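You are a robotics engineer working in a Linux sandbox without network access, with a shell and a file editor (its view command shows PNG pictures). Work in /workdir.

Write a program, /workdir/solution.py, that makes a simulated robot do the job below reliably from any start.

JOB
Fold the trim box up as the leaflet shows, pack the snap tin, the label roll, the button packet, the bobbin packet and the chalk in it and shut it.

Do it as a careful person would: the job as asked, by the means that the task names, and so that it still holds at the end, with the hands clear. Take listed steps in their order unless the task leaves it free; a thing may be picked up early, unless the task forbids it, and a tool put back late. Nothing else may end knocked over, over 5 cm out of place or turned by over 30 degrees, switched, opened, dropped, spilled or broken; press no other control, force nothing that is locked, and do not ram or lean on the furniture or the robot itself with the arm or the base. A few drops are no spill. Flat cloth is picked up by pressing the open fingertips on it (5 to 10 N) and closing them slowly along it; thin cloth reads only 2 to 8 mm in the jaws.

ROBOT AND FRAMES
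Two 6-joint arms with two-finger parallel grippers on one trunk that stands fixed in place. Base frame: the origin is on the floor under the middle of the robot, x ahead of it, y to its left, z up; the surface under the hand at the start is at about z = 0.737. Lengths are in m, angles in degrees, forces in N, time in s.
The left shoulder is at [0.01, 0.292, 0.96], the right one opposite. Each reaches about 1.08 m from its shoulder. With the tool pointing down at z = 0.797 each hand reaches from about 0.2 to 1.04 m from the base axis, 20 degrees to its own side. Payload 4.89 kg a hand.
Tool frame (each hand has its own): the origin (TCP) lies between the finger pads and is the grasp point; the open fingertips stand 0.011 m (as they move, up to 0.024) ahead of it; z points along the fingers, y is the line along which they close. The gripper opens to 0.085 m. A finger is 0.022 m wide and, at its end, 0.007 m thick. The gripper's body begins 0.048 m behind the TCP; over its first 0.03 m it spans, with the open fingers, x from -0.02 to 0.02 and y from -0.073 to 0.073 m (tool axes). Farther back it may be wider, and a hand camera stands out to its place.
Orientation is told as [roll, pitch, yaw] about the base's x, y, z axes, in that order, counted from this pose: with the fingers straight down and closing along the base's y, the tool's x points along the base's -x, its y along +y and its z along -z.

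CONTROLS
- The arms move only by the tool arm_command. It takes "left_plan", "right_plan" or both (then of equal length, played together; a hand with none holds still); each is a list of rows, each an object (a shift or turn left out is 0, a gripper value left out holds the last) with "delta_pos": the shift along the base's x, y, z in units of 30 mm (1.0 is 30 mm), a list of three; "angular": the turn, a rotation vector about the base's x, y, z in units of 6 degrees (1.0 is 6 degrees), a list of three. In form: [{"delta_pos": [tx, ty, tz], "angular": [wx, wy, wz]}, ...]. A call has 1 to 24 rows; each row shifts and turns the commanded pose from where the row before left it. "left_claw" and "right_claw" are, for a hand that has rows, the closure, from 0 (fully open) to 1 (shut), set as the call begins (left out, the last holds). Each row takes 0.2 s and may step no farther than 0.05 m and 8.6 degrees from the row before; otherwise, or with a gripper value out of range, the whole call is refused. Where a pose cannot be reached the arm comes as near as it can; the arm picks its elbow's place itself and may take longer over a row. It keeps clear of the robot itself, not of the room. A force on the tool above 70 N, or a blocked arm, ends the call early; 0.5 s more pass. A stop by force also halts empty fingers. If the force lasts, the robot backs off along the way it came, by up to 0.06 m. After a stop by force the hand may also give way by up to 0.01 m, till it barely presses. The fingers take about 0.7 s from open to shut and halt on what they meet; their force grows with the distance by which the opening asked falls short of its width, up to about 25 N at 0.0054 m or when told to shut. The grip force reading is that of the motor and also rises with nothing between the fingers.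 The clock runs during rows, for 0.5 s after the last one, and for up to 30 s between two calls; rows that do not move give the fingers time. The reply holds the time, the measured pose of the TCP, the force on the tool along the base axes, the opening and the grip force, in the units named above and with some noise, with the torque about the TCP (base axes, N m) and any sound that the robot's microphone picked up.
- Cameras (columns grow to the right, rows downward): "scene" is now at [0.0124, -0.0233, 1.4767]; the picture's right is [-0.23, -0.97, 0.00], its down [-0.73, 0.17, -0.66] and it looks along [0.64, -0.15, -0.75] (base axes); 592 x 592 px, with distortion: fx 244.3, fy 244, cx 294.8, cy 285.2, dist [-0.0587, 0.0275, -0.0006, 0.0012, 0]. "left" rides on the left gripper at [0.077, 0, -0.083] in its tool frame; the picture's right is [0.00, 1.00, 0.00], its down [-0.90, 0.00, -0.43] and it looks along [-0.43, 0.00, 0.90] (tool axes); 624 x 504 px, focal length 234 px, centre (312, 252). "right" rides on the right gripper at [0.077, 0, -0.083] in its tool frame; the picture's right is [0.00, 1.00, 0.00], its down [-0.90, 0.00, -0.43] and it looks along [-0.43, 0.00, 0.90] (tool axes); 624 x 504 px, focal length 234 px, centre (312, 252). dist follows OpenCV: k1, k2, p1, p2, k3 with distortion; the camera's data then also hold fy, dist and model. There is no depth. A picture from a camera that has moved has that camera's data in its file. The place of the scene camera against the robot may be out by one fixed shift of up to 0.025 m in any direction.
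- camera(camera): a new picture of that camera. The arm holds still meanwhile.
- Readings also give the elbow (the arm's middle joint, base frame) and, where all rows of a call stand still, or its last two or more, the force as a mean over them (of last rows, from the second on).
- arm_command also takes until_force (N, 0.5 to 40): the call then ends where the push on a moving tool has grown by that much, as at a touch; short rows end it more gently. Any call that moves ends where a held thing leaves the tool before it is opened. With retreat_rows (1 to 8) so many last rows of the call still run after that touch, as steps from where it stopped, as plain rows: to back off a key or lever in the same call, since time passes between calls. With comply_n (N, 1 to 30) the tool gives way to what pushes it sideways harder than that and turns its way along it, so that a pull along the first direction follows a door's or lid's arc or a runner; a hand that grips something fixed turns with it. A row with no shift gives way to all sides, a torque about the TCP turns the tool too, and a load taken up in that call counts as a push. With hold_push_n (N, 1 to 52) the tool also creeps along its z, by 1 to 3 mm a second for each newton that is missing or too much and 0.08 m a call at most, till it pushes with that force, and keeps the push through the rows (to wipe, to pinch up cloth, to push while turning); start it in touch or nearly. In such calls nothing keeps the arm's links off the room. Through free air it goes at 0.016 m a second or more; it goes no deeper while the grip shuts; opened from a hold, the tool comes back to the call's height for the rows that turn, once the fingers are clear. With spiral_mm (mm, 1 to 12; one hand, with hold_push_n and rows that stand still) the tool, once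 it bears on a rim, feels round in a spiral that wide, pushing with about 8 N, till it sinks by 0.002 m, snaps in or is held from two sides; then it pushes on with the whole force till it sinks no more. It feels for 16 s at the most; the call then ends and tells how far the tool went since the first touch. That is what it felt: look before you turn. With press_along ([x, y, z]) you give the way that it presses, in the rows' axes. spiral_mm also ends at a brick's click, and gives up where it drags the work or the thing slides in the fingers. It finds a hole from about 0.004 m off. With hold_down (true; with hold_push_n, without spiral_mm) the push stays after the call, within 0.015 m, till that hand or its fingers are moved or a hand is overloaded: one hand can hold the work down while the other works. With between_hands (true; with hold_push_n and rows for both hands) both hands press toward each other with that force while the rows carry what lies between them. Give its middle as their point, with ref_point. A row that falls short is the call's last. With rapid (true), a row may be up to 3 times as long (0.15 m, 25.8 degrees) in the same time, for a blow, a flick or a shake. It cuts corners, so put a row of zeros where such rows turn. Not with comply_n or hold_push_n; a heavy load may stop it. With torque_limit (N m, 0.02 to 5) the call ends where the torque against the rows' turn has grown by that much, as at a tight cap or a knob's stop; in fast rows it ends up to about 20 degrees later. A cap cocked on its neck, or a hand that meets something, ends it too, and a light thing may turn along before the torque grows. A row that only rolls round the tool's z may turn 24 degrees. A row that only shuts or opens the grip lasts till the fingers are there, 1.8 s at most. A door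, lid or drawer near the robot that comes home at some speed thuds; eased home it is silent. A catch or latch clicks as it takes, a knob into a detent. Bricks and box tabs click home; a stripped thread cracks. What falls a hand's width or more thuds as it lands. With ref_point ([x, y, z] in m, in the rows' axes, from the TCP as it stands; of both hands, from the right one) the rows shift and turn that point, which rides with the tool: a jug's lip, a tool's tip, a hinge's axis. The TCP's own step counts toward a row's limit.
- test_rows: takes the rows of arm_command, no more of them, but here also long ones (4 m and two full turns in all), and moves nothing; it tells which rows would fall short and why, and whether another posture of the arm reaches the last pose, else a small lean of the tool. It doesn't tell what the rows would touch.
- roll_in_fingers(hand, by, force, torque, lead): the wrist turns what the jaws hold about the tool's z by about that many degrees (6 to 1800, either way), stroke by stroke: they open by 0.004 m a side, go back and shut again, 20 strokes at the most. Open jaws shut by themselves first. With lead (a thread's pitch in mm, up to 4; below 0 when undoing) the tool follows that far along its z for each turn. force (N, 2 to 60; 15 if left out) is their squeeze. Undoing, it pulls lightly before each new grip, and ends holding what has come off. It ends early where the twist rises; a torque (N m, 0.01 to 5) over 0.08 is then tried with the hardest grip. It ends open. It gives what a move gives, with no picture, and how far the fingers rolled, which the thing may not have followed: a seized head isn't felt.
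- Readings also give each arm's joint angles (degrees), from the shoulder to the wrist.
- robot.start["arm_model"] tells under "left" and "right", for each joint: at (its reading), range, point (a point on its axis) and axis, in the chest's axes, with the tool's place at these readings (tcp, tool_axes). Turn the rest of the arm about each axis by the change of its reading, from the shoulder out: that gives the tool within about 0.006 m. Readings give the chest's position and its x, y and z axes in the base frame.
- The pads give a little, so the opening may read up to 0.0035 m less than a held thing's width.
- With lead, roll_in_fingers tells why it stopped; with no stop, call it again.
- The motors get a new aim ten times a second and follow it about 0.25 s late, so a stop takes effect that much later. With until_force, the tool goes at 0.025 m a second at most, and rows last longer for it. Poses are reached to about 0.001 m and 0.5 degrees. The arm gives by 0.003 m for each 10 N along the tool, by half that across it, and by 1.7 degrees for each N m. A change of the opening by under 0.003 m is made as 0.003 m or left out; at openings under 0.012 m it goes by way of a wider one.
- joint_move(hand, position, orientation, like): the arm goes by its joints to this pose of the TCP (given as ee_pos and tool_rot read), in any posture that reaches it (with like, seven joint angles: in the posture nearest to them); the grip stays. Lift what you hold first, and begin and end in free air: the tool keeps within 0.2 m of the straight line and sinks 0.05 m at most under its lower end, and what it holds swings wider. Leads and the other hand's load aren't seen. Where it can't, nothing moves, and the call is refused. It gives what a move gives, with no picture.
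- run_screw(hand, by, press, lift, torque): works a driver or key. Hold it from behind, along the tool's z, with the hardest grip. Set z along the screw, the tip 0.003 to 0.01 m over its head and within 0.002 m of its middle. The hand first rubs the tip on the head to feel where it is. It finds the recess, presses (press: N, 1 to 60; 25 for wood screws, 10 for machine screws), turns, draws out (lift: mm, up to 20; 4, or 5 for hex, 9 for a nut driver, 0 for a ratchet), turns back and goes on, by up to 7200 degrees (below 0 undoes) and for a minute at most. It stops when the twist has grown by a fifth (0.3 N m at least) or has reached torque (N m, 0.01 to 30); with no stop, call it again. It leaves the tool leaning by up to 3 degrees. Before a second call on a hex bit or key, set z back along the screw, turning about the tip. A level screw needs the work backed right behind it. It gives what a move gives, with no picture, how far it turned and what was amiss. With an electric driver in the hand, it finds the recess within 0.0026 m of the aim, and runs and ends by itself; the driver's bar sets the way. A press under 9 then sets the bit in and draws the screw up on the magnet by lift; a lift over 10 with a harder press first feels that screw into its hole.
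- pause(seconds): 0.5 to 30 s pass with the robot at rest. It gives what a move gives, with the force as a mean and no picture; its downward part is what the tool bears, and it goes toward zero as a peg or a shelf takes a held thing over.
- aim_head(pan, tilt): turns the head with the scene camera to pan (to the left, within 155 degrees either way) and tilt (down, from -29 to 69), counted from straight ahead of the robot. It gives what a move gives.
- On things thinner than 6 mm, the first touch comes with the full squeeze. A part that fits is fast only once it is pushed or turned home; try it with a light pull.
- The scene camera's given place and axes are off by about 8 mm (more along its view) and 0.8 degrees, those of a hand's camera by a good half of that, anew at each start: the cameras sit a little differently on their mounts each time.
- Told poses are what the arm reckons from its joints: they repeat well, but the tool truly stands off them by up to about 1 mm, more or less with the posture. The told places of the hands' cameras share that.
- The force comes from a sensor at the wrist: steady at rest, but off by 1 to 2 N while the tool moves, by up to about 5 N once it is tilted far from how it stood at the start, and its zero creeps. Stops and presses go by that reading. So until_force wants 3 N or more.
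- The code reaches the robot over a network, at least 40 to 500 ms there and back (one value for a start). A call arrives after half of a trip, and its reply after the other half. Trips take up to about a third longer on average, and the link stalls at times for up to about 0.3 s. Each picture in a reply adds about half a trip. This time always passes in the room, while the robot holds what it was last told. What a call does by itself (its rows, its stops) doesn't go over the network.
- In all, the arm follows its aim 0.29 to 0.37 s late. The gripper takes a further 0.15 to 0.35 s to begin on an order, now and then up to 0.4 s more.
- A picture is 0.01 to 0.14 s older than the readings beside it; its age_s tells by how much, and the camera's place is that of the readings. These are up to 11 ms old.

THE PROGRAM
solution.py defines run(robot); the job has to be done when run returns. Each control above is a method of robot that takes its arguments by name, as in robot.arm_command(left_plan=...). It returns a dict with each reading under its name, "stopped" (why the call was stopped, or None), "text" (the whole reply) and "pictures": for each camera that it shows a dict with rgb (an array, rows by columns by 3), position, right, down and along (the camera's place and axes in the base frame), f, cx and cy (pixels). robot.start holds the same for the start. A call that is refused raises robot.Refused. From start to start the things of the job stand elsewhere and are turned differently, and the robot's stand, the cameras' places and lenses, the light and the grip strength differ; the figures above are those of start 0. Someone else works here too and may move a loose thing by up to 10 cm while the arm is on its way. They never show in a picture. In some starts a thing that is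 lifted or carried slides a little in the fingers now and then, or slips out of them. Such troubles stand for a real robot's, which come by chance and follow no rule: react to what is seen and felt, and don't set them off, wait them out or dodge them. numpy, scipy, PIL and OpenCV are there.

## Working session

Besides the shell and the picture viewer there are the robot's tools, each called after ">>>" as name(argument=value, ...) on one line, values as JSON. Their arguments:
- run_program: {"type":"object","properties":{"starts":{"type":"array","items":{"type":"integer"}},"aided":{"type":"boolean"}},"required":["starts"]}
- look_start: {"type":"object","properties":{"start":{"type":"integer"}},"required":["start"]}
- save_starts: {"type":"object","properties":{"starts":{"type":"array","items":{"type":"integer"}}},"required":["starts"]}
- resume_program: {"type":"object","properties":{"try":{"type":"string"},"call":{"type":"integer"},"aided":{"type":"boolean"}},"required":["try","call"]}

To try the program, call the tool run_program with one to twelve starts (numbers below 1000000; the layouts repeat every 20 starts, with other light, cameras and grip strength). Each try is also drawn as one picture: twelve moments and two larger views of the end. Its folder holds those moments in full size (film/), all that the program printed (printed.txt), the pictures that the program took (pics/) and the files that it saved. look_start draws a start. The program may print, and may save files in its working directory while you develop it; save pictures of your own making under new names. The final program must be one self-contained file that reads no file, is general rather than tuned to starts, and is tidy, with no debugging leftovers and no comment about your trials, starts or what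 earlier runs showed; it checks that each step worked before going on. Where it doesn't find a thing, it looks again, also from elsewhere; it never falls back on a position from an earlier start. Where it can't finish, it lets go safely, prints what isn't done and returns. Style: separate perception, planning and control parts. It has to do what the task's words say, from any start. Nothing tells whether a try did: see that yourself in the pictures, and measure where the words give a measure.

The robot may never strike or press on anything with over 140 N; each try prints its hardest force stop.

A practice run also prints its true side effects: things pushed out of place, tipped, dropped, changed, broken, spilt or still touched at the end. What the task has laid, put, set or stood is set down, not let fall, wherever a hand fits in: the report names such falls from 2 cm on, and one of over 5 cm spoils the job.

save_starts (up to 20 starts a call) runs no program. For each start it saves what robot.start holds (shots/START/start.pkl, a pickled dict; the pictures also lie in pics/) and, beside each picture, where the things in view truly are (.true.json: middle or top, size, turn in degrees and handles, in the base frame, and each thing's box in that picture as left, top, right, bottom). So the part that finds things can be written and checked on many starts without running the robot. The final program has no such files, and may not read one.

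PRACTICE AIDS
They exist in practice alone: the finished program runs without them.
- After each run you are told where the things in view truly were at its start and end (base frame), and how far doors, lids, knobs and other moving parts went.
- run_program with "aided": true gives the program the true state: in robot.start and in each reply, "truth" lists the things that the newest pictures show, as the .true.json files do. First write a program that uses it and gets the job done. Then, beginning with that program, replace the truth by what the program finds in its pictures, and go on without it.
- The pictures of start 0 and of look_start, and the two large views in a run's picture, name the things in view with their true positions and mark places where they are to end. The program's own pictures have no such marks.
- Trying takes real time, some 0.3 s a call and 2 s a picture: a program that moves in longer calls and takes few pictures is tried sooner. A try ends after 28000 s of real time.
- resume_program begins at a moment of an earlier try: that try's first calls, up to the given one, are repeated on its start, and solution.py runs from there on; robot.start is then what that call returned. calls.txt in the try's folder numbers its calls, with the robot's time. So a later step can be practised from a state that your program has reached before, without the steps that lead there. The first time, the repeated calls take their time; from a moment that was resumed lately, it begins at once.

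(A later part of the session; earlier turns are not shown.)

```bash
cd /workdir && cat src/4_control.py src/5_skills.py
```

```text
# ======================================================================================== control

class Interrupted(Exception):
    """Something did not go as expected; the step can be tried again after a new look."""


class Unfinished(Exception):
    """The job cannot be carried on."""


class Hand:
    """One arm, commanded by the pose of its fingertips in the rig's working frame."""

    def __init__(self, rig, name):
        self.rig, self.name = rig, name
        self.arm = Arm(rig.robot.start["arm_model"][name], rig.robot.start["chest position"])
        self.opening = self.width
        self.sent = self.measured()

    def reading(self, key):
        return np.array(self.rig.reply[f"{self.name}_{key}"], float)

    def measured(self):
        """The pose of the TCP in the base frame."""
        axes = Rotation.from_euler("xyz", self.reading("tool_rot"), degrees=True).as_matrix()
        return self.reading("ee_pos") * 1000, axes @ tool()

    def tip_pose(self, tcp, axes):
        return self.rig.frame.pose_from_base(tcp + axes[:, 2] * finger_reach(self.opening), axes)

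    def tcp_pose(self, tip, axes):
        tip, axes = self.rig.frame.pose_to_base(tip, axes)
        return tip - axes[:, 2] * finger_reach(self.opening), axes

    @property
    def width(self):
        return float(self.reading("gripper_width")) * 1000

    @property
    def holding(self):
        return self.width > self.opening + 2

    @property
    def tip(self):
        return self.tip_pose(*self.measured())[0]

    @property
    def aim(self):
        return self.tip_pose(*self.sent)[0]

    @property
    def axes(self):
        return self.tip_pose(*self.sent)[1]

    @property
    def push(self):
        """The force that the hand puts on what it touches."""
        return -self.reading("wrist_force") @ self.rig.frame.axes

    def give(self, push):
        """How far beyond a contact the hand has to aim to push with this force."""
        axes = self.rig.frame.axes
        return axes.T @ self.arm.compliance(self.reading("joint angles")) @ axes @ push

    def go(self, *way, opening=None, **options):
        openings = {} if opening is None else {self: opening}
        return self.rig.move({self: way}, openings, **options)

    def grip(self, opening):
        """Open or shut the fingers, keeping their tips level with where they are."""
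        self.go(*[self.aim] * 4, opening=opening)

    def let_go(self, floor):
        """Set down whatever the fingers still hold, right where they are, and open them."""
        if self.holding:
            if norm(self.push) < 5:
                self.go(vec(*self.tip[:2], floor), step=5, until_force=5)
            self.grip(self.width + 10)

    def rise(self, z):
        """Ease off whatever the hand presses on and go straight up to at least this height."""
        for _ in range(4):
            try:
                tip = self.tip
                if tip[2] < z - 10 or norm(self.push) > 6:
                    self.go(tip + 3 * Z, vec(*tip[:2], max(z, tip[2] + 20)), step=30)
                return
            except Interrupted:
                continue


class Rig:
    """Both arms. Turns fingertip waypoints into rows and keeps track of the commanded poses."""

    ROWS_PER_CALL = 24

    def __init__(self, robot):
        self.robot, self.reply = robot, robot.start
        self.frame = Frame((0, 0, 0))
        self.hands = self.left, self.right = Hand(self, "left"), Hand(self, "right")
        self.clicks = 0

    def take(self, reply):
        self.reply = reply
        self.clicks += str(reply.get("heard")).count("click")

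    def wait(self, seconds):
        self.take(self.robot.pause(seconds=seconds))

    def settle(self, *hands):
        """Let hands in free air come to rest, and reckon on from where they are."""
        self.wait(0.6)
        for hand in hands:
            log_sync(hand)  #DEV
            hand.sent = hand.measured()

    def move(self, ways, openings=None, step=40.0, **options):
        """Move hands together through waypoints: points or (point, axes). False at a touch."""
        openings = dict(openings or {})
        for hand, opening in openings.items():
            hand.opening = opening
        poses = self.interpolate(ways, step)
        check_rows(self, poses)  #DEV
        for first in range(0, max(map(len, poses.values())), self.ROWS_PER_CALL):
            call = dict(options)
            for hand in ways:
                call[f"{hand.name}_plan"] = rows = []
                for tcp, axes in poses[hand][first:first + self.ROWS_PER_CALL]:
                    rows.append({"delta_pos": ((tcp - hand.sent[0]) / 30).tolist(),
                                 "angular": (turn_between(hand.sent[1], axes) / 6).tolist()})
                    hand.sent = tcp, axes
                if hand in openings:
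                    call[f"{hand.name}_claw"] = float(np.clip(1 - openings.pop(hand) / OPEN, 0, 1))
            self.take(self.robot.arm_command(**call))
            check_reply(self, ways)  #DEV
            astray = any(norm(hand.tip - hand.aim) > 10 + 0.6 * norm(hand.push) for hand in ways)
            stopped = self.reply["stopped"] or astray and "an arm fell short of its aim"
            if stopped:
                for hand in self.hands:
                    if hand in ways or norm(hand.push) < 8:
                        hand.sent = hand.measured()
                if "as was asked" in stopped:
                    return False
                raise Interrupted(stopped)
        return True

    @staticmethod
    def interpolate(ways, step, step_angle=8.0):
        """The TCP poses, row by row, that take all hands through their waypoints in step."""
        poses = {hand: [] for hand in ways}
        now = {hand: (hand.aim, hand.axes) for hand in ways}
        for index in range(max(map(len, ways.values()))):
            legs, rows = {}, 1
            for hand, way in ways.items():
                goal = way[min(index, len(way) - 1)]
                tip, axes = now[hand]
                now[hand] = goal if isinstance(goal, tuple) else (goal, axes)
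                shift, rotvec = now[hand][0] - tip, turn_between(axes, now[hand][1])
                legs[hand] = tip, axes, shift, rotvec
                rows = max(rows, int(max(norm(shift) / step, norm(rotvec) / step_angle) + 0.999))
            for hand, (tip, axes, shift, rotvec) in legs.items():
                poses[hand] += [hand.tcp_pose(tip + part * shift, turn(part * rotvec) @ axes)
                                for part in np.arange(1, rows + 1) / rows]
        return poses


# ========================================================================================= skills

class Crease(namedtuple("Crease", "point inward length")):
    """A crease lying on the table, the way that its panel folds, and the panel's length."""

    @classmethod
    def of(cls, name, along, length):
        panel = PANELS[name]
        return cls(panel.crease + along * abs(np.cross(panel.outward, Z)), -panel.outward, length)

    def at(self, out, z):
        return self.point - out * self.inward + z * Z

    def face(self, angle, radius):
        """A point on the panel's outer face."""
        return self.at(radius * cosd(angle) + CARD / 2 * sind(angle),
                       radius * sind(angle) + CARD / 2 * (1 - cosd(angle)))

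    def radial(self, angle):
        return cosd(angle) * self.inward - sind(angle) * Z

    def onward(self, angle):
        return sind(angle) * self.inward + cosd(angle) * Z


def pad_offset(axes, inward):
    """From the middle between the open fingertips to the pad of the outer one."""
    return -OPEN / 2 * axes[:, 1] * np.sign(axes[:, 1] @ inward)


def hold_down(hand, point, axes, force):
    """Press the shut fingers on a point of the card."""
    tip = point + FINGER * abs(axes[2, 0]) * Z
    hand.go(*unwound([(hand.aim, hand.axes), (vec(*tip[:2], 90), axes)])[1:], tip + 25 * Z, opening=0)
    hand.go(tip, tip + hand.give(-force * Z), step=7)
    say('hold', hand, only='')  #DEV
    if hand.push[2] > -force / 3 or abs(hand.tip[2] - tip[2]) > 8:
        raise Interrupted("the card is not under the holding hand")


def reach_behind(hand, crease, spin):
    """Lower the open gripper with one pad just outside a panel's edge."""
    axes = turn(3.5 * np.cross(crease.inward, Z)) @ tool(spin)
    foot = crease.at(crease.length + 5, 0) - pad_offset(axes, crease.inward)
    hand.go((foot + 75 * Z, axes), foot + 30 * Z, foot + 18 * Z, foot + 6 * Z, opening=OPEN)


def prise_up(hand, crease, top, grips=(14, 14), moment=260.0):
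    """Lift a panel that lies flat by pushing the pad against its cut edge and following the arc.

    `grips` is that push at the start and at the top. Let go, the panel stays about 10 degrees up.
    """
    length, pad, zero = crease.length, pad_offset(hand.axes, crease.inward), hand.push

    def at(out, z):
        return crease.at(out, z) - pad

    def on_edge(angle, radial, onward=None):
        onward = min(angle / 18, 1) * moment / length if onward is None else onward
        return (at(edge - length * (1 - cosd(angle)), floor + length * sind(angle))
                + hand.give(radial * crease.radial(angle) + onward * crease.onward(angle)))

    hand.go(at(length + 5, 0), at(length + 5, 0) + hand.give(-5 * Z), step=6)
    floor = (hand.tip + pad)[2]
    if floor > 2.2:
        raise Interrupted("the finger is not on the table")
    edge = length
    for _ in range(4):
        hand.go(at(edge + 4, floor), on_edge(0, 0, -2), *[on_edge(0, grips[0], -2)] * 2, step=5)
        edge = (crease.point - hand.tip - pad) @ crease.inward
        log('  edge %.1f floor %.1f' % (edge - length, floor), hand.push - zero)  #DEV
        if (hand.push - zero) @ crease.inward < 2.5:
            break
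        radial, angle = grips[0], 0.0
        for height in (0, 1.5, 4, *np.linspace(8, length * sind(top), max(5, int(length / 9)))):
            held = norm(hand.push - zero) > 4
            if norm(hand.push - zero) < 2.5:
                break
            lack = np.interp(angle, (0, top), grips) - (hand.push - zero) @ crease.radial(angle)
            radial += np.clip(0.8 * lack, -3, 5)
            before, angle = angle, np.degrees(np.arcsin(height / length))
            hand.go(*[on_edge(part, radial, None if height else -2) for part in ((before + angle) / 2, angle)])
            if length > 50: say('  lift %.0f rad %.0f on %.0f' % (angle, (hand.push - zero) @ crease.radial(angle), (hand.push - zero) @ crease.onward(angle)), only='fw wt iw')  #DEV
        if not held: log('  POPPED at %.0f' % angle)  #DEV
        hand.go(at(edge + 4, max((hand.tip + pad)[2] - 5, floor + 2)), at(edge + 4, floor + 2))
        if held:
            return
    raise Interrupted("the card's edge slips off the pad")


def fold_over(hand, crease, start, top, moment=220.0, dwell=0, lean=0):
    """Push a panel up from its angle `start` with the pad behind it, and bend it on to `top`."""
    if start < 13:
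        prise_up(hand, crease, 33 if crease.length > 45 else 36)
        start = 10
    length, radius = crease.length, crease.length - 9
    pad, zero = pad_offset(hand.axes, crease.inward), hand.push

    def under_edge(angle, radial, load):
        return (crease.at(length * cosd(angle), max(length * sind(angle) - 7, 1)) - pad
                + hand.give(radial * crease.radial(angle) + load / length * crease.onward(angle)))

    hand.go(*[under_edge(start, 7, 0) + 3 * crease.inward] * 2, step=3)
    crease = crease._replace(point=crease.at((crease.point - hand.tip - pad) @ crease.inward - length * cosd(start), 0))
    say('retouch %s' % crease.point, hand, only='')  #DEV
    hand.go(under_edge(start + 1, 8, 100), *[under_edge(angle, np.interp(angle, (20, 50), (8, 0)), 260)
                                             for angle in start + np.arange(10, 41, 10)])
    say('stage2', hand, only='')  #DEV
    if norm(hand.push - zero) < 2:
        raise Interrupted("the panel slipped off the pad")
    if lean:
        axes = turn(lean * np.cross(crease.inward, Z)) @ hand.axes
        touch, pad = hand.aim + pad, pad_offset(axes, crease.inward)
        hand.go((touch - pad, axes))

    def on_face(angle, load=0.0):
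        return crease.face(angle, radius) - pad + hand.give(load / radius * crease.onward(angle))

    hand.go(crease.at(0.3 * length, radius) - pad, *[on_face(angle, 220) for angle in range(90, top, 15)],
            on_face(top, moment), step=12)
    say('over', hand, only='')  #DEV
    if dwell:
        hand.rig.wait(dwell)
    hand.go(*map(on_face, range(top - 20, 89, -20)), on_face(90) - 3 * crease.inward,
            crease.at(length / 2, radius) - pad, crease.at(length / 2, 75) - pad, step=20)


def press_crease(hand, crease, spin, top, force):
    """Bend a standing panel far over with the shut fingers, and give the crease time to set."""
    radius = crease.length - 9

    def on_face(angle, share=0.0):
        return (crease.face(angle, radius) - np.interp(angle, (90, 130), (13, 7)) * crease.inward
                + hand.give(share * force * crease.onward(angle)))

    hand.go((crease.at(crease.length, 75), tool(spin)), crease.at(crease.length, radius - 2), opening=0, step=15)
    hand.go(on_face(90), on_face(110), on_face(130, 0.5), on_face(145, 0.75), on_face(top, 1), step=10)
    say('crease', hand, only='')  #DEV
    hand.rig.wait(10)
    hand.go(on_face(130), on_face(100), on_face(80), on_face(80) + 45 * Z, step=15)


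def sweep_ear(hand, side, end, start, top):
    """Swing an ear inward about its upright crease with the shut fingers."""
    def behind(angle, z=13.0, radius=38.0):
        off = CARD / 2 + FINGER * abs(cosd(angle)) + 6 * abs(sind(angle))
        return vec(side * (93 - radius * sind(angle) + off * cosd(angle)),
                   end * (EAR_ROOT + radius * cosd(angle) + off * sind(angle)), z)

    hand.go((behind(start - 15, 75), tool(0, -30 * end)), *[behind(start - 15, z) for z in (45, 28, 13)], opening=0)
    hand.go(*map(behind, np.linspace(start + 3, top, 10)), *[behind(top)] * 3)
    say('ear', hand, only='')  #DEV
    hand.go(*map(behind, np.linspace(top, 55, 5)[1:]), behind(55, 75))


def behind_inner_wall(hand, wall, inner, radius, lap=0.0, force=None):
    """Where the shut fingers push on the inner wall, given the slopes of the front and inner wall."""
    y = HALF_LENGTH + WALL * cosd(wall) + radius * cosd(inner) + CARD / 2 * sind(inner) + FINGER
    z = WALL * sind(wall) + radius * sind(inner) + CARD / 2 * (1 - cosd(inner)) - lap
    return vec(0, -y, max(z, 1.2)) + hand.give(vec(0, *force or (3 * sind(inner), 3 * cosd(inner))))


def raise_front_wall(hand, slope):
    """Lift the inner wall from the slope that it has, and push it on till the front wall stays half up."""
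    if slope < 15:
        # On this wide arc the front wall rises a little too, so the outer of the two top creases gives first.
        arc = Crease(-(HALF_LENGTH + WALL + WALL_TOP + INNER_WALL - 70) * Y, Y, 70)
        reach_behind(hand, arc, 0)
        prise_up(hand, arc, 46, grips=(14, 7), moment=200)
    hand.go(hand.aim + 40 * Z, vec(0, -205, hand.aim[2] + 55), (vec(0, -205, 35), tool(FROM_FRONT)), opening=0)
    hand.go(vec(0, -205, 2), step=12)
    say('A0', hand, only='fw wt iw')  #DEV
    behind = partial(behind_inner_wall, hand)
    hand.go(behind(1, 10, 51.5, 7, (4, 0)), behind(4, 22, 51.5, 7, (6, 0)), behind(7, 35, 51.5, 7, (8, -1)),
            behind(9, 50, 51, 7, (8, -3)), step=6)
    say('A1', hand, only='fw wt iw')  #DEV
    if hand.push[1] < 2 and slope < 25:
        raise Interrupted("the inner wall slipped off the finger")
    hand.go(behind(8, 70, 50, 7, (6, -3)), behind(4, 90, 43, 0, (6, -3)),
            behind(35, 105, 42), behind(60, 125, 42), behind(80, 148, 36), step=8)
    say('A2', hand, only='fw wt iw')  #DEV
    hand.rig.wait(3)
    hand.go(behind(55, 110, 36), vec(0, -165, 75), step=15)


def roll_inner_wall(hand, upright):
    """Hold the front wall this far up till its crease has set, and bend the inner wall down over the ears."""
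    behind = partial(behind_inner_wall, hand)
    hand.go((vec(0, -165, hand.aim[2]), tool(FROM_FRONT)), vec(0, -165, 36), opening=0)
    say('A3', hand, only='fw wt iw')  #DEV
    hand.go(vec(0, -130, 36), behind(upright, 90, 0, 12, (6, 0)), step=8)
    hand.rig.wait(6)
    say('A4', hand, only='fw wt iw lfe rfe')  #DEV
    hand.go(vec(0, -135, 36), vec(0, -135, 75), step=15)
    hand.go(*[behind(*slopes, 42) for slopes in ((60, 115), (75, 145), (82, 160), (84, 170), (84, 180))], step=8)
    say('B', hand, only='fw wt iw lfe rfe')  #DEV
    for y, z in ((-58, 46), (-56, 42), (-55, 36), (-55, 28)):
        hand.go(vec(0, y, z), step=5)
        say('down', hand, only='fw wt iw')  #DEV
        if hand.push[2] < -35:
            break
    if hand.tip[2] > 42:
        raise Interrupted("the inner wall does not bend down")


def push_wall_home(hand, holder):
    """Push the inner wall's foot against the ears, as hard as it takes, with the holding hand pushing back."""
    hand.go(vec(0, -52, 24), (vec(0, -48, 10), tool(FROM_FRONT, -7)), vec(0, -54, 10), step=5)
    rest, start, force = holder.aim, holder.tip[1], 12
    for _ in range(16):
        _, y, z = hand.tip
        hand.rig.move({hand: [vec(0, y, min(z, 12)) + hand.give(vec(0, -force, 3))],
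                       holder: [rest + holder.give(0.7 * force * Y)]}, step=3)
        say('in %d' % force, hand, holder, only='fw wt iw')  #DEV
        short, stuck = hand.tip[1] + start - holder.tip[1] + 67, y - hand.tip[1] < 1.5
        if short < -5 or stuck and force >= (24 if short < 2 else 44):
            break
        force += stuck * (6 if force < 24 else 4)
    hand.rig.move({hand: [vec(0, -50, 14)], holder: [rest]}, step=8)
    hand.go((vec(0, -50, 70), tool(FROM_FRONT)))


def press_on(hand, point, forces):
    """Press straight down on a point with each of the forces in turn; returns the height reached."""
    hand.go(point + 20 * Z)
    hand.go(point, step=7)
    for force in forces:
        hand.go(point + hand.give(-force * Z), step=3)
        say('press', hand, only='fw wt iw')  #DEV
    height = hand.tip[2]
    hand.rise(point[2] + 30)
    return height


def upward(angle):
    """The direction of a panel of the lid's chain that has swung up by this angle."""
    return vec(0, cosd(angle), sind(angle))


def on_lid(back, lid, radius):
    return vec(0, HALF_LENGTH, CARD / 2) + WALL * upward(back) + radius * upward(back + lid)


def on_flap(back, lid, flap, radius):
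    return on_lid(back, lid, LID) + radius * upward(back + lid + flap)


def behind_lid(hand, back, lid, radius, lean, force=0.0):
    """The pose in which a corner of the shut fingers pushes on the lid's outer face."""
    outward = upward(back + lid - 90)
    tip = on_lid(back, lid, radius) + CARD / 2 * outward + FINGER * upward(-lean)
    return tip - hand.give(force * outward), tool(FROM_LID, -lean)


def lift_lid(hand, box):
    """Pinch the flap and lift the lid by it, so that the back wall's crease sets part way."""
    def pinch(back, lid, flap, radius=18.0):
        return on_flap(back, lid, flap, radius), tool(0, back + lid + flap - 90)

    start = box["back"], box["lid"], box["flap"] + 8
    hand.go(pinch(*start, 65), opening=34)
    hand.go(pinch(*start), step=15)
    hand.grip(0)
    say('pinch w%.1f' % hand.width, hand, only='')  #DEV
    hand.go(*[pinch(back, min(back, 10), 58) for back in (10, 20, 30, 42, 54, 64) if back > start[0]], step=12)
    say('lifted w%.1f' % hand.width, hand, only='')  #DEV
    hand.rig.wait(4)
    hand.go(pinch(54, 7, 56), pinch(42, 3, 56), pinch(30, 0, 56), step=15)
    hand.grip(30)
    hand.go(pinch(30, 0, 56, 75))


def reach_under_lid(hand, slope):
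    """Bring the shut fingers from behind to the outer face of the lid, which rests at this slope."""
    tip, axes = behind_lid(hand, max(slope - 9, 17), 0, 125, 50)
    behind = vec(0, on_lid(slope, 0, LID)[1] + 45, tip[2])
    hand.go((vec(0, behind[1] + 10, hand.aim[2]), tool(FROM_LID, -20)), (behind + 40 * Z, axes), behind, opening=0)
    hand.go((tip, axes), step=20)


def shut_lid(front, rear, back, lid):
    """Swing the lid over, tuck its flap in behind the front wall and press it down."""
    def on_tuck(gape, flap, radius):
        face = on_flap(90, 90 - gape, flap, radius) + CARD / 2 * upward(90 - gape + flap)
        return face - FINGER * upward(20), tool(FROM_FRONT, 20)

    def at_hinge(angle, lean, force):
        return behind_lid(rear, 90.5, angle, 32, lean, force)

    if back + lid < 70:
        reach_under_lid(rear, back + lid)
        rear.go(behind_lid(rear, 60, 0, 125, 45), behind_lid(rear, 78, 2, 125, 40), step=15)
    else:
        rear.go((vec(0, 260, 200), tool(FROM_LID, -40)), vec(0, 190, 75))
    rear.go(behind_lid(rear, 80, min(lid, 55) + 2, 32, 40), step=15)
    for angle, lean in ((10, 35), (34, 22), (55, 12)):
        rear.go(at_hinge(max(angle, min(lid, 55)), lean, 8), step=5)
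        say('push', front, rear, only='')  #DEV
    front.go(front.aim + 16 * Z, front.aim + 18 * Z, front.aim + vec(0, -70, 25), step=20)
    rear.go(at_hinge(66, 10, 6), step=4)
    say('push', rear, only='')  #DEV
    front.go(vec(0, -145, 130), (vec(0, -100, 135), tool(FROM_FRONT, 20)), on_tuck(26, 45, 30), step=15)
    front.go(on_tuck(24, 65, 28), on_tuck(24, 85, 24), on_tuck(24, 108, 20), step=3)
    say('tuck', front, rear, only='')  #DEV
    for gape in (19, 14, 10):
        front.rig.move({front: [on_tuck(gape, 106, 20)], rear: [at_hinge(90 - gape, 10, 12)]}, step=4)
        say('down', front, rear, only='')  #DEV
    front.go(front.aim - 25 * Y, step=6)
    say('shut', rear, only='bw l lf')  #DEV
    front.go(vec(0, -115, 90), (vec(0, -60, 90), tool(FROM_FRONT)), vec(0, -60, 68), step=20)
    say('shut', front, rear, only='bw l lf')  #DEV
    front.go(vec(0, -60, RIM + 5), step=4)
    front.rig.move({front: [vec(0, -60, RIM - 2.5)], rear: [rear.tip + 4 * Z]}, step=3)
    say('shut', front, rear, only='bw l lf')  #DEV
    front.rig.wait(10)
```

```bash
cd /workdir && cat src/2_see.py src/2b_see.py src/2c_see.py
```

```text
# ===================================================================================== perception

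# Ranges of warmth log(R/B), greenness log(G/sqrt(RB)) and log brightness, counted from the table's.
COLOURS = {
    "table": ((-0.17, 0.19), (-0.075, 0.075), (-0.9, 0.6)),
    "card": ((0.47, 1.35), (-0.15, 0.17), (-1.6, 1.0)),
    "navy": ((-1.0, 0.02), (-0.35, -0.055), (-1.8, -0.05)),
    "white": ((0.18, 0.47), (-0.1, 0.06), (-0.55, 1.2)),
    "red": ((0.6, 2.5), (-1.2, -0.28), (-1.8, 0.4)),
    "green": ((-0.6, 0.6), (0.24, 1.2), (-1.8, 0.4)),
    "yellow": ((0.7, 3.5), (0.17, 1.5), (-1.6, 0.6)),
}
CELL = 5.0
GRID = np.stack(np.meshgrid(np.arange(250, 1350, CELL), np.arange(-850, 850, CELL), indexing="ij"), -1)


def grid_index(points):
    """Fractional row and column of points on the table's grid."""
    return (points[..., :2] - GRID[0, 0]) / CELL


def fill(shape, polygons):
    mask = np.zeros(shape, np.float32)
    for polygon in polygons:
        cv2.fillPoly(mask, [np.round(polygon.clip(-9999, 9999) * 16).astype(np.int32)], 1, shift=4)
    return mask


def sample(image, pixels):
    pixels = pixels.astype(np.float32)
    return cv2.remap(image, pixels[..., 0], pixels[..., 1], cv2.INTER_LINEAR)


class View:
    """One picture with its camera. `mount` is the camera's shift and turn from its told place."""

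    def __init__(self, picture, mount):
        self.rgb, self.mount = picture["rgb"].astype(np.float32), mount
        self.told_eye = np.array(picture["position"]) * 1000
        self.told_axes = np.array([picture[key] for key in ("right", "down", "along")])
        self.focal = vec(picture["f"], picture.get("fy", picture["f"]))
        self.centre = vec(picture["cx"], picture["cy"]) - 0.5
        self.lens = picture.get("dist", np.zeros(5))
        red, green, blue = np.log(cv2.GaussianBlur(self.rgb, (0, 0), 0.7) + 8).transpose(2, 0, 1)
        tones = np.stack([red - blue, green - (red + blue) / 2, (red + green + blue) / 3], -1)
        tones -= self.table_tones(tones)
        self.masks = {colour: (cv2.inRange(tones, *zip(*ranges)) > 0).astype(np.float32)
                      for colour, ranges in COLOURS.items()}

    def table_tones(self, tones):
        """The table's colour in this picture: that of the bluish pixels in front of the robot."""
        patch = GRID[50:150, 70:270]
        seen = sample(tones, self.project(np.insert(patch, 2, 740, axis=-1))).reshape(-1, 3)
        seen = seen[(seen[:, 0] < -0.1) & (seen[:, 0] > -0.6) & (abs(seen[:, 1]) < 0.15) & (seen[:, 2] > 4)]
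        return np.median(seen, axis=0) if len(seen) > 30 else vec(-0.29, 0.04, 4.8)

    @property
    def eye(self):
        return self.told_eye + self.mount[:3] @ self.told_axes

    def project(self, points):
        local = (points - self.eye) @ (turn(self.mount[3:]) @ self.told_axes).T
        x, y = np.moveaxis(local[..., :2] / np.maximum(local[..., 2:], 1), -1, 0)
        k1, k2, p1, p2, k3 = self.lens
        r = x * x + y * y
        radial = 1 + r * (k1 + r * (k2 + r * k3)) + 2 * (p1 * y + p2 * x)
        return np.stack([x * radial + p2 * r, y * radial + p1 * r], -1) * self.focal + self.centre

    def onto_plane(self, points, z):
        """Where the rays through these points meet the level z."""
        rays = points - self.eye
        return self.eye + rays * (z - self.eye[2]) / np.minimum(rays[..., 2:], -1)

    def from_above(self, image, z):
        """An image of this view, redrawn on the table's grid at the level z."""
        return sample(image, self.project(np.insert(GRID, 2, z, axis=-1)))


class Box(dict):
    """What is believed of the box: x, y, z and yaw of its base, and the angle of each crease."""

    @classmethod
    def flat(cls, x, y, z, yaw):
        return cls(dict.fromkeys(CREASES, 0.0), x=x, y=y, z=z, yaw=yaw)

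    @property
    def frame(self):
        return Frame((self["x"], self["y"], self["z"]), self["yaw"])

    def placings(self):
        """For each panel, the rotation and shift from the flat blank to the base frame."""
        frame = self.frame
        placed = {"base": (frame.axes, frame.origin)}
        for name in CREASES:
            panel = PANELS[name]
            rotation, shift = placed[panel.parent]
            crease = panel.crease + CARD / 2 * Z
            folded = rotation @ turn(self[name] * vec(panel.outward[1], -panel.outward[0], 0))
            placed[name] = folded, shift + (rotation - folded) @ crease
        return [np.array(part) for part in zip(*placed.values())]

    def place(self, panels, points):
        """Points of the flat blank, each on the panel with the given number, in the base frame."""
        rotations, shifts = self.placings()
        return np.einsum("nij,nj->ni", rotations[panels], points) + shifts[panels]

    def faces(self):
        """All faces of the card, its cut edges included, in the base frame."""
        for panel, rotation, shift in zip(PANELS.values(), *self.placings()):
            under, over = (np.insert(vec(*panel.outline), 2, z, axis=1) @ rotation.T + shift for z in (0, CARD))
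            yield from (under, over)
            yield from np.stack([under, over, np.roll(over, 1, 0), np.roll(under, 1, 0)], 1)


def outline_points(spacing=5.0):
    """Points along the panels' outlines: the panel's number, the point and the outline's direction."""
    found = []
    for number, panel in enumerate(PANELS.values()):
        corners = np.insert(vec(*panel.outline), 2, 0, axis=1)
        for start, end in zip(corners, np.roll(corners, -1, 0)):
            length = norm(end - start)
            along = (end - start) / length
            found += [(number, start + along * at, along) for at in np.arange(3, length - 2, spacing)]
    return [np.array(part) for part in zip(*found)]


OUTLINE = outline_points()
Edges = namedtuple("Edges", "panels points pixels normals")


def expected_edges(view, box):
    """The points of the card's outline that should lie on its silhouette in this view."""
    panels, points, along = OUTLINE
    under, over, ahead = (view.project(box.place(panels, points + shift)) for shift in (0, CARD * Z, along))
    normals = (ahead - under)[:, ::-1] * (1, -1) / (norm(ahead - under)[:, None] + 1e-9)
    drawn = fill(view.rgb.shape[:2], map(view.project, box.faces()))
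    found = []
    for outward in (normals, -normals):
        upper = ((over - under) * outward).sum(1, keepdims=True) > 0
        pixels = np.where(upper, over, under)
        clear = sample(1 - drawn, pixels[:, None] + outward[:, None] * vec(2, 4, 6)[:, None]).min(1) > 0.7
        found.append([part[clear] for part in (panels, points + upper * CARD * Z, pixels, outward)])
    return Edges(*map(np.concatenate, zip(*found)))


def seen_edges(view, box, reach):
    """Match the expected silhouette with card-to-table edges up to `reach` pixels away."""
    edges = expected_edges(view, box)
    if not len(edges.panels):
        return edges

    def profile(image, offsets):
        return sample(image, edges.pixels[:, None] + edges.normals[:, None] * offsets[..., None])

    offsets = np.arange(-reach - 5, reach + 5.0)
    table, card = profile(view.masks["table"], offsets), profile(view.masks["card"], offsets)
    at = np.arange(5, len(offsets) - 4)
    score = (table[:, at + 1] * table[:, at + 2] * table[:, at + 4] * (1 - table[:, at - 1])
             * np.max([card[:, at - depth] for depth in (2, 3, 5)], axis=0))
    best = np.argmax((score > 0.5) * (2 - abs(offsets[at]) / reach), axis=1)
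    found = score[np.arange(len(best)), best] > 0.5
    offset, window = offsets[at][best], np.linspace(-2.25, 2.25, 10)
    for _ in range(2):
        colours = profile(view.rgb, offset[:, None] + window)
        contrast = norm(colours - colours[:, -1:])
        covered = (contrast / (contrast[:, :3].mean(1, keepdims=True) + 1e-6)).clip(0, 1)
        offset = offset + 5 * (covered.mean(1) - 0.5)
    pixels = edges.pixels + edges.normals * offset[:, None]
    return Edges(edges.panels[found], edges.points[found], pixels[found], edges.normals[found])


Fit = namedtuple("Fit", "box doubt matched clash")


def fit_box(views, box, doubts, mounts=(), reaches=(14, 6, 3)):
    """Fit the box's silhouette to the views.

    `doubts` tells which of its values may change, and by about how much; `mounts` lists the camera
    mounts that are fitted along, each with its doubts. The result tells the doubts that remain,
    how many edge points were matched, and the share of them that the pictures contradict.
    """
    box = Box(box)
    unknowns = [(box, key) for key in doubts] + [(mount, index) for mount, _ in mounts for index in range(6)]
    scale = np.concatenate([list(doubts.values())] + [doubt for _, doubt in mounts])
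    prior = np.concatenate([[box[key] for key in doubts], np.zeros(6 * len(mounts))])

    def errors(values):
        for (owner, key), value in zip(unknowns, values):
            owner[key] = value
        return np.concatenate([
            ((view.project(box.place(edges.panels, edges.points)) - edges.pixels) * edges.normals).sum(1)
            for view, edges in zip(views, matches)])

    values = vec(*[owner[key] for owner, key in unknowns])
    for reach in reaches:
        matches = [seen_edges(view, box, reach) for view in views]
        shifted = np.array([errors(values + 0.01 * unit) for unit in np.eye(len(values))])
        error = errors(values)
        slopes = (shifted - error) / 0.01
        for spread in (reach, reach / 2, reach / 4, reach / 4):
            weighted = slopes / (1 + (error / spread) ** 2) ** 2 / 4
            normal = weighted @ slopes.T + np.diag(scale ** -2.0)
            values = values - np.linalg.solve(normal, weighted @ error + (values - prior) / scale ** 2)
            error = errors(values)
    doubt = dict(zip(doubts, np.sqrt(np.diag(np.linalg.inv(normal)))))
    return Fit(box, doubt, int((abs(error) < 1.5).sum()), max(clash(view, box) for view in views))


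def clash(view, box, names=PANELS):
    """The share of the silhouette with table just inside it or card just outside it."""
    edges = expected_edges(view, box)
    chosen = np.isin(edges.panels, [list(PANELS).index(name) for name in names])
    if not chosen.any():
        return 0.0
    probes = edges.pixels[chosen, None] + edges.normals[chosen, None] * vec(-3.5, 3.5)[:, None]
    drawn = fill(view.rgb.shape[:2], map(view.project, box.faces()))
    table, card, drawn = (sample(mask, probes) > 0.5 for mask in (view.masks["table"], view.masks["card"], drawn))
    wrong = (table[:, 0] & drawn[:, 0]) | card[:, 1]
    return wrong.sum() / (wrong.sum() + (card[:, 0] & table[:, 1]).sum() + 3)


def search_box(view, box, turns):
    """The box's rough place anywhere on the table, trying it turned by each of `turns`."""
    seen = view.from_above(view.masks["card"] - view.masks["table"], box["z"])
    half, best = 80, (-np.inf, None)
    for angle in turns:
        tried = Box(box, yaw=box["yaw"] + angle)
        faces = ((view.onto_plane(face, box["z"]) - tried.frame.origin)[:, 1::-1] / CELL + half
                 for face in tried.faces())
        inside = cv2.erode(fill((2 * half + 1,) * 2, faces), np.ones((3, 3)))
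        score = cv2.filter2D(seen, -1, 2 * inside - cv2.dilate(inside, np.ones((9, 9))),
                             borderType=cv2.BORDER_CONSTANT)
        if score.max() > best[0]:
            tried["x"], tried["y"] = GRID[np.unravel_index(score.argmax(), score.shape)]
            best = score.max(), tried
    return best[1]


def find_thing(view, kind, level, near=None, within=150):
    """The thing of this kind that lies at the given level, or None if the view does not show it."""
    mask = view.masks[kind.colour]
    if kind.colour != "white":
        mask = ndimage.binary_fill_holes(mask).astype(np.float32)
    mask = cv2.GaussianBlur(mask, (0, 0), 0.8)
    own, ground = (view.from_above(image, level + kind.height)
                   for image in (mask, view.masks["table"] + view.masks["card"]))
    blobs = ndimage.gaussian_filter(own, 18 / CELL) * ndimage.gaussian_filter(ground, 60 / CELL) ** 2
    if near is not None:
        blobs[norm(GRID - near[:2]) > within] = 0
    peaks = (blobs == ndimage.maximum_filter(blobs, 7)) & (blobs > 0.02)
    starts = GRID[peaks][np.argsort(-blobs[peaks])[:16]]
    things = [fit_thing(view, mask, kind, vec(*start, level)) for start in starts]
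    scores = [likeness(view, thing) for thing in things]
    DEV['scores'] = sorted([round(float(score), 2) for score in scores])[::-1][:2]  #DEV
    return things[np.argmax(scores)] if max(scores, default=0) > 0.5 else None


def silhouette(view, kind, places, yaw):
    """Points on the outline of a thing's colour, for each of the places, and their normals."""
    rim, normals = (part @ turn(yaw * Z).T for part in rim_of(kind))
    if kind.colour == "navy":
        return places[:, None] + rim * TIN_PRINT + kind.height * Z, normals
    foot = places[:, None] + rim
    hidden = ((view.eye - foot) * normals).sum(-1, keepdims=True) < 0
    return foot + hidden * kind.height * Z, normals


def fit_thing(view, mask, kind, place):
    """Shift and turn a thing's silhouette till its colour lies inside it and not around it."""
    depths = vec(-6, -3.5, -1.2, 1.2, 3.5, 6) * (1 + norm(place - view.eye) / 2000)
    yaw, steps = 0.0, np.arange(-2, 3)
    for shift, turns in ((7, np.arange(0, 180, 15)), (4, 8 * steps), (1.5, 3 * steps), (0.5, steps)):
        places = place + shift * np.array([(x, y, 0) for x in steps for y in steps])
        yaws = [0.0] if kind.round else yaw + turns
        scores = []
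        for angle in yaws:
            points, normals = silhouette(view, kind, places, angle)
            probes = points[:, :, None] + normals[:, None] * depths[:, None]
            seen = sample(mask, view.project(probes.reshape(-1, len(depths), 3)))
            scores.append((seen @ -np.sign(depths)).reshape(len(places), -1).sum(1))
        best = np.unravel_index(np.argmax(scores), np.shape(scores))
        yaw, place = yaws[best[0]], places[best[1]]
    return Thing(kind, place, yaw)


def likeness(view, thing):
    """From 0 to 1: does the thing's colour show on its top, with table or card all round it?"""
    def share(points, *colours):
        return sum(sample(view.masks[colour], view.project(points[None])).mean() for colour in colours)

    kind = thing.kind
    (outline,), normals = silhouette(view, kind, thing.place[None], thing.yaw)
    around = outline + 11 * normals
    top, rim = thing.place + kind.height * Z, rim_of(kind)[0] @ turn(thing.yaw * Z).T
    if kind.colour == "white":
        on_top = share(top + 0.8 * rim, "white") ** 2 * min(1, 2 * share(top + 0.2 * rim, "card"))
    else:
        on_top = min(1, 1.4 * share(top + (0.55 if kind.round else 0.75) * rim, kind.colour))
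    return on_top * max(0, 1 - 3 * share(around, kind.colour)) * min(1, 2 * share(around, "table", "card"))


class Table:
    """The table top as one view shows it: how far each place is from its edge and from clutter."""

    CLUTTER_HEIGHT = 270

    def __init__(self, view, box, things):
        z = box["z"]
        known = list(box.faces()) + [thing.surface() for thing in things]
        known = [cv2.convexHull(grid_index(view.onto_plane(points, z))[:, ::-1].astype(np.float32))
                 for points in known]
        free = (view.from_above(view.masks["table"], z) > 0.5) | ndimage.binary_dilation(
            fill(GRID.shape[:2], known), iterations=3)
        parts, _ = ndimage.label(ndimage.binary_opening(ndimage.binary_closing(free, iterations=3), iterations=6))
        free = parts == np.argmax(np.bincount(parts.ravel())[1:]) + 1
        top = fill(free.shape, [cv2.convexHull(np.argwhere(free)[:, ::-1].astype(np.float32))]) > 0
        self.along = turn(wrap(cv2.minAreaRect(GRID[free].astype(np.float32))[2], 90) * Z)[:2, 1]
        self.ends = np.percentile(GRID[free] @ self.along, (0.3, 99.7))
        in_front = np.maximum.accumulate(top[::-1])[::-1] & ~top
        clutter = ndimage.binary_opening(~(free | in_front), iterations=2)
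        self.to_edge = ndimage.distance_transform_edt(top, CELL) - ndimage.distance_transform_edt(~top, CELL)
        self.to_clutter = ndimage.distance_transform_edt(~clutter, CELL)
        depth = ndimage.distance_transform_edt(clutter, CELL)
        self.clutter = np.vstack([np.insert(GRID[abs(depth - CELL - height / 6) < 0.6 * CELL][::2], 2, z + height, 1)
                                  for height in range(10, self.CLUTTER_HEIGHT, 25)])

    def edge_gap(self, points):
        return ndimage.map_coordinates(self.to_edge, grid_index(points).T, order=1, mode="nearest").T

    def end_gap(self, point):
        return min((point[:2] @ self.along - self.ends) * (1, -1))

    def clutter_gap(self, points):
        return ndimage.map_coordinates(self.to_clutter, grid_index(points).T, order=1, mode="nearest").T


def search_angles(views, box, names):
    """The box with these creases set so that it covers the most card and the least table."""
    def agreement(tried):
        faces = list(tried.faces())
        covered = sum((fill(view.rgb.shape[:2], map(view.project, faces))
                       * (view.masks["card"] - view.masks["table"])).sum() for view in views)
        return covered - sum(abs(tried[name] - box[name]) for name in names)

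    best = max([box, *[Box(box, **dict.fromkeys(names, angle)) for angle in (0, 25, 50, 90)]], key=agreement)
    for name in list(names) * 2:
        best = max([best, *[Box(best, **{name: angle}) for angle in range(0, 111, 10)]], key=agreement)
    return best


def ear_angle(view, box, name):
    """An ear's angle from the dark and light flutes along its top edge; None if they do not show."""
    outline = vec(*PANELS[name].outline)
    x = outline[np.argmax(abs(outline[:, 0])), 0]
    edge = PANELS[name].crease + np.arange(8, 40)[:, None] * PANELS[name].outward + vec(x, 0, CARD / 2)
    panels = np.full(len(edge), list(PANELS).index(name))
    angles = np.arange(-45, 110.0)
    pixels = np.array([view.project(Box(box, **{name: angle}).place(panels, edge)) for angle in angles])
    light = np.log(view.rgb.mean(-1) + 8)
    flutes = np.max([np.median(abs(np.diff(sample(light, pixels + (u, v)))), axis=1)
                     for u in (-1, 0, 1) for v in (-1, 0, 1)], axis=0)
    return float(angles[np.argmax(flutes)]) if flutes.max() > 5 * np.median(flutes) else None
```

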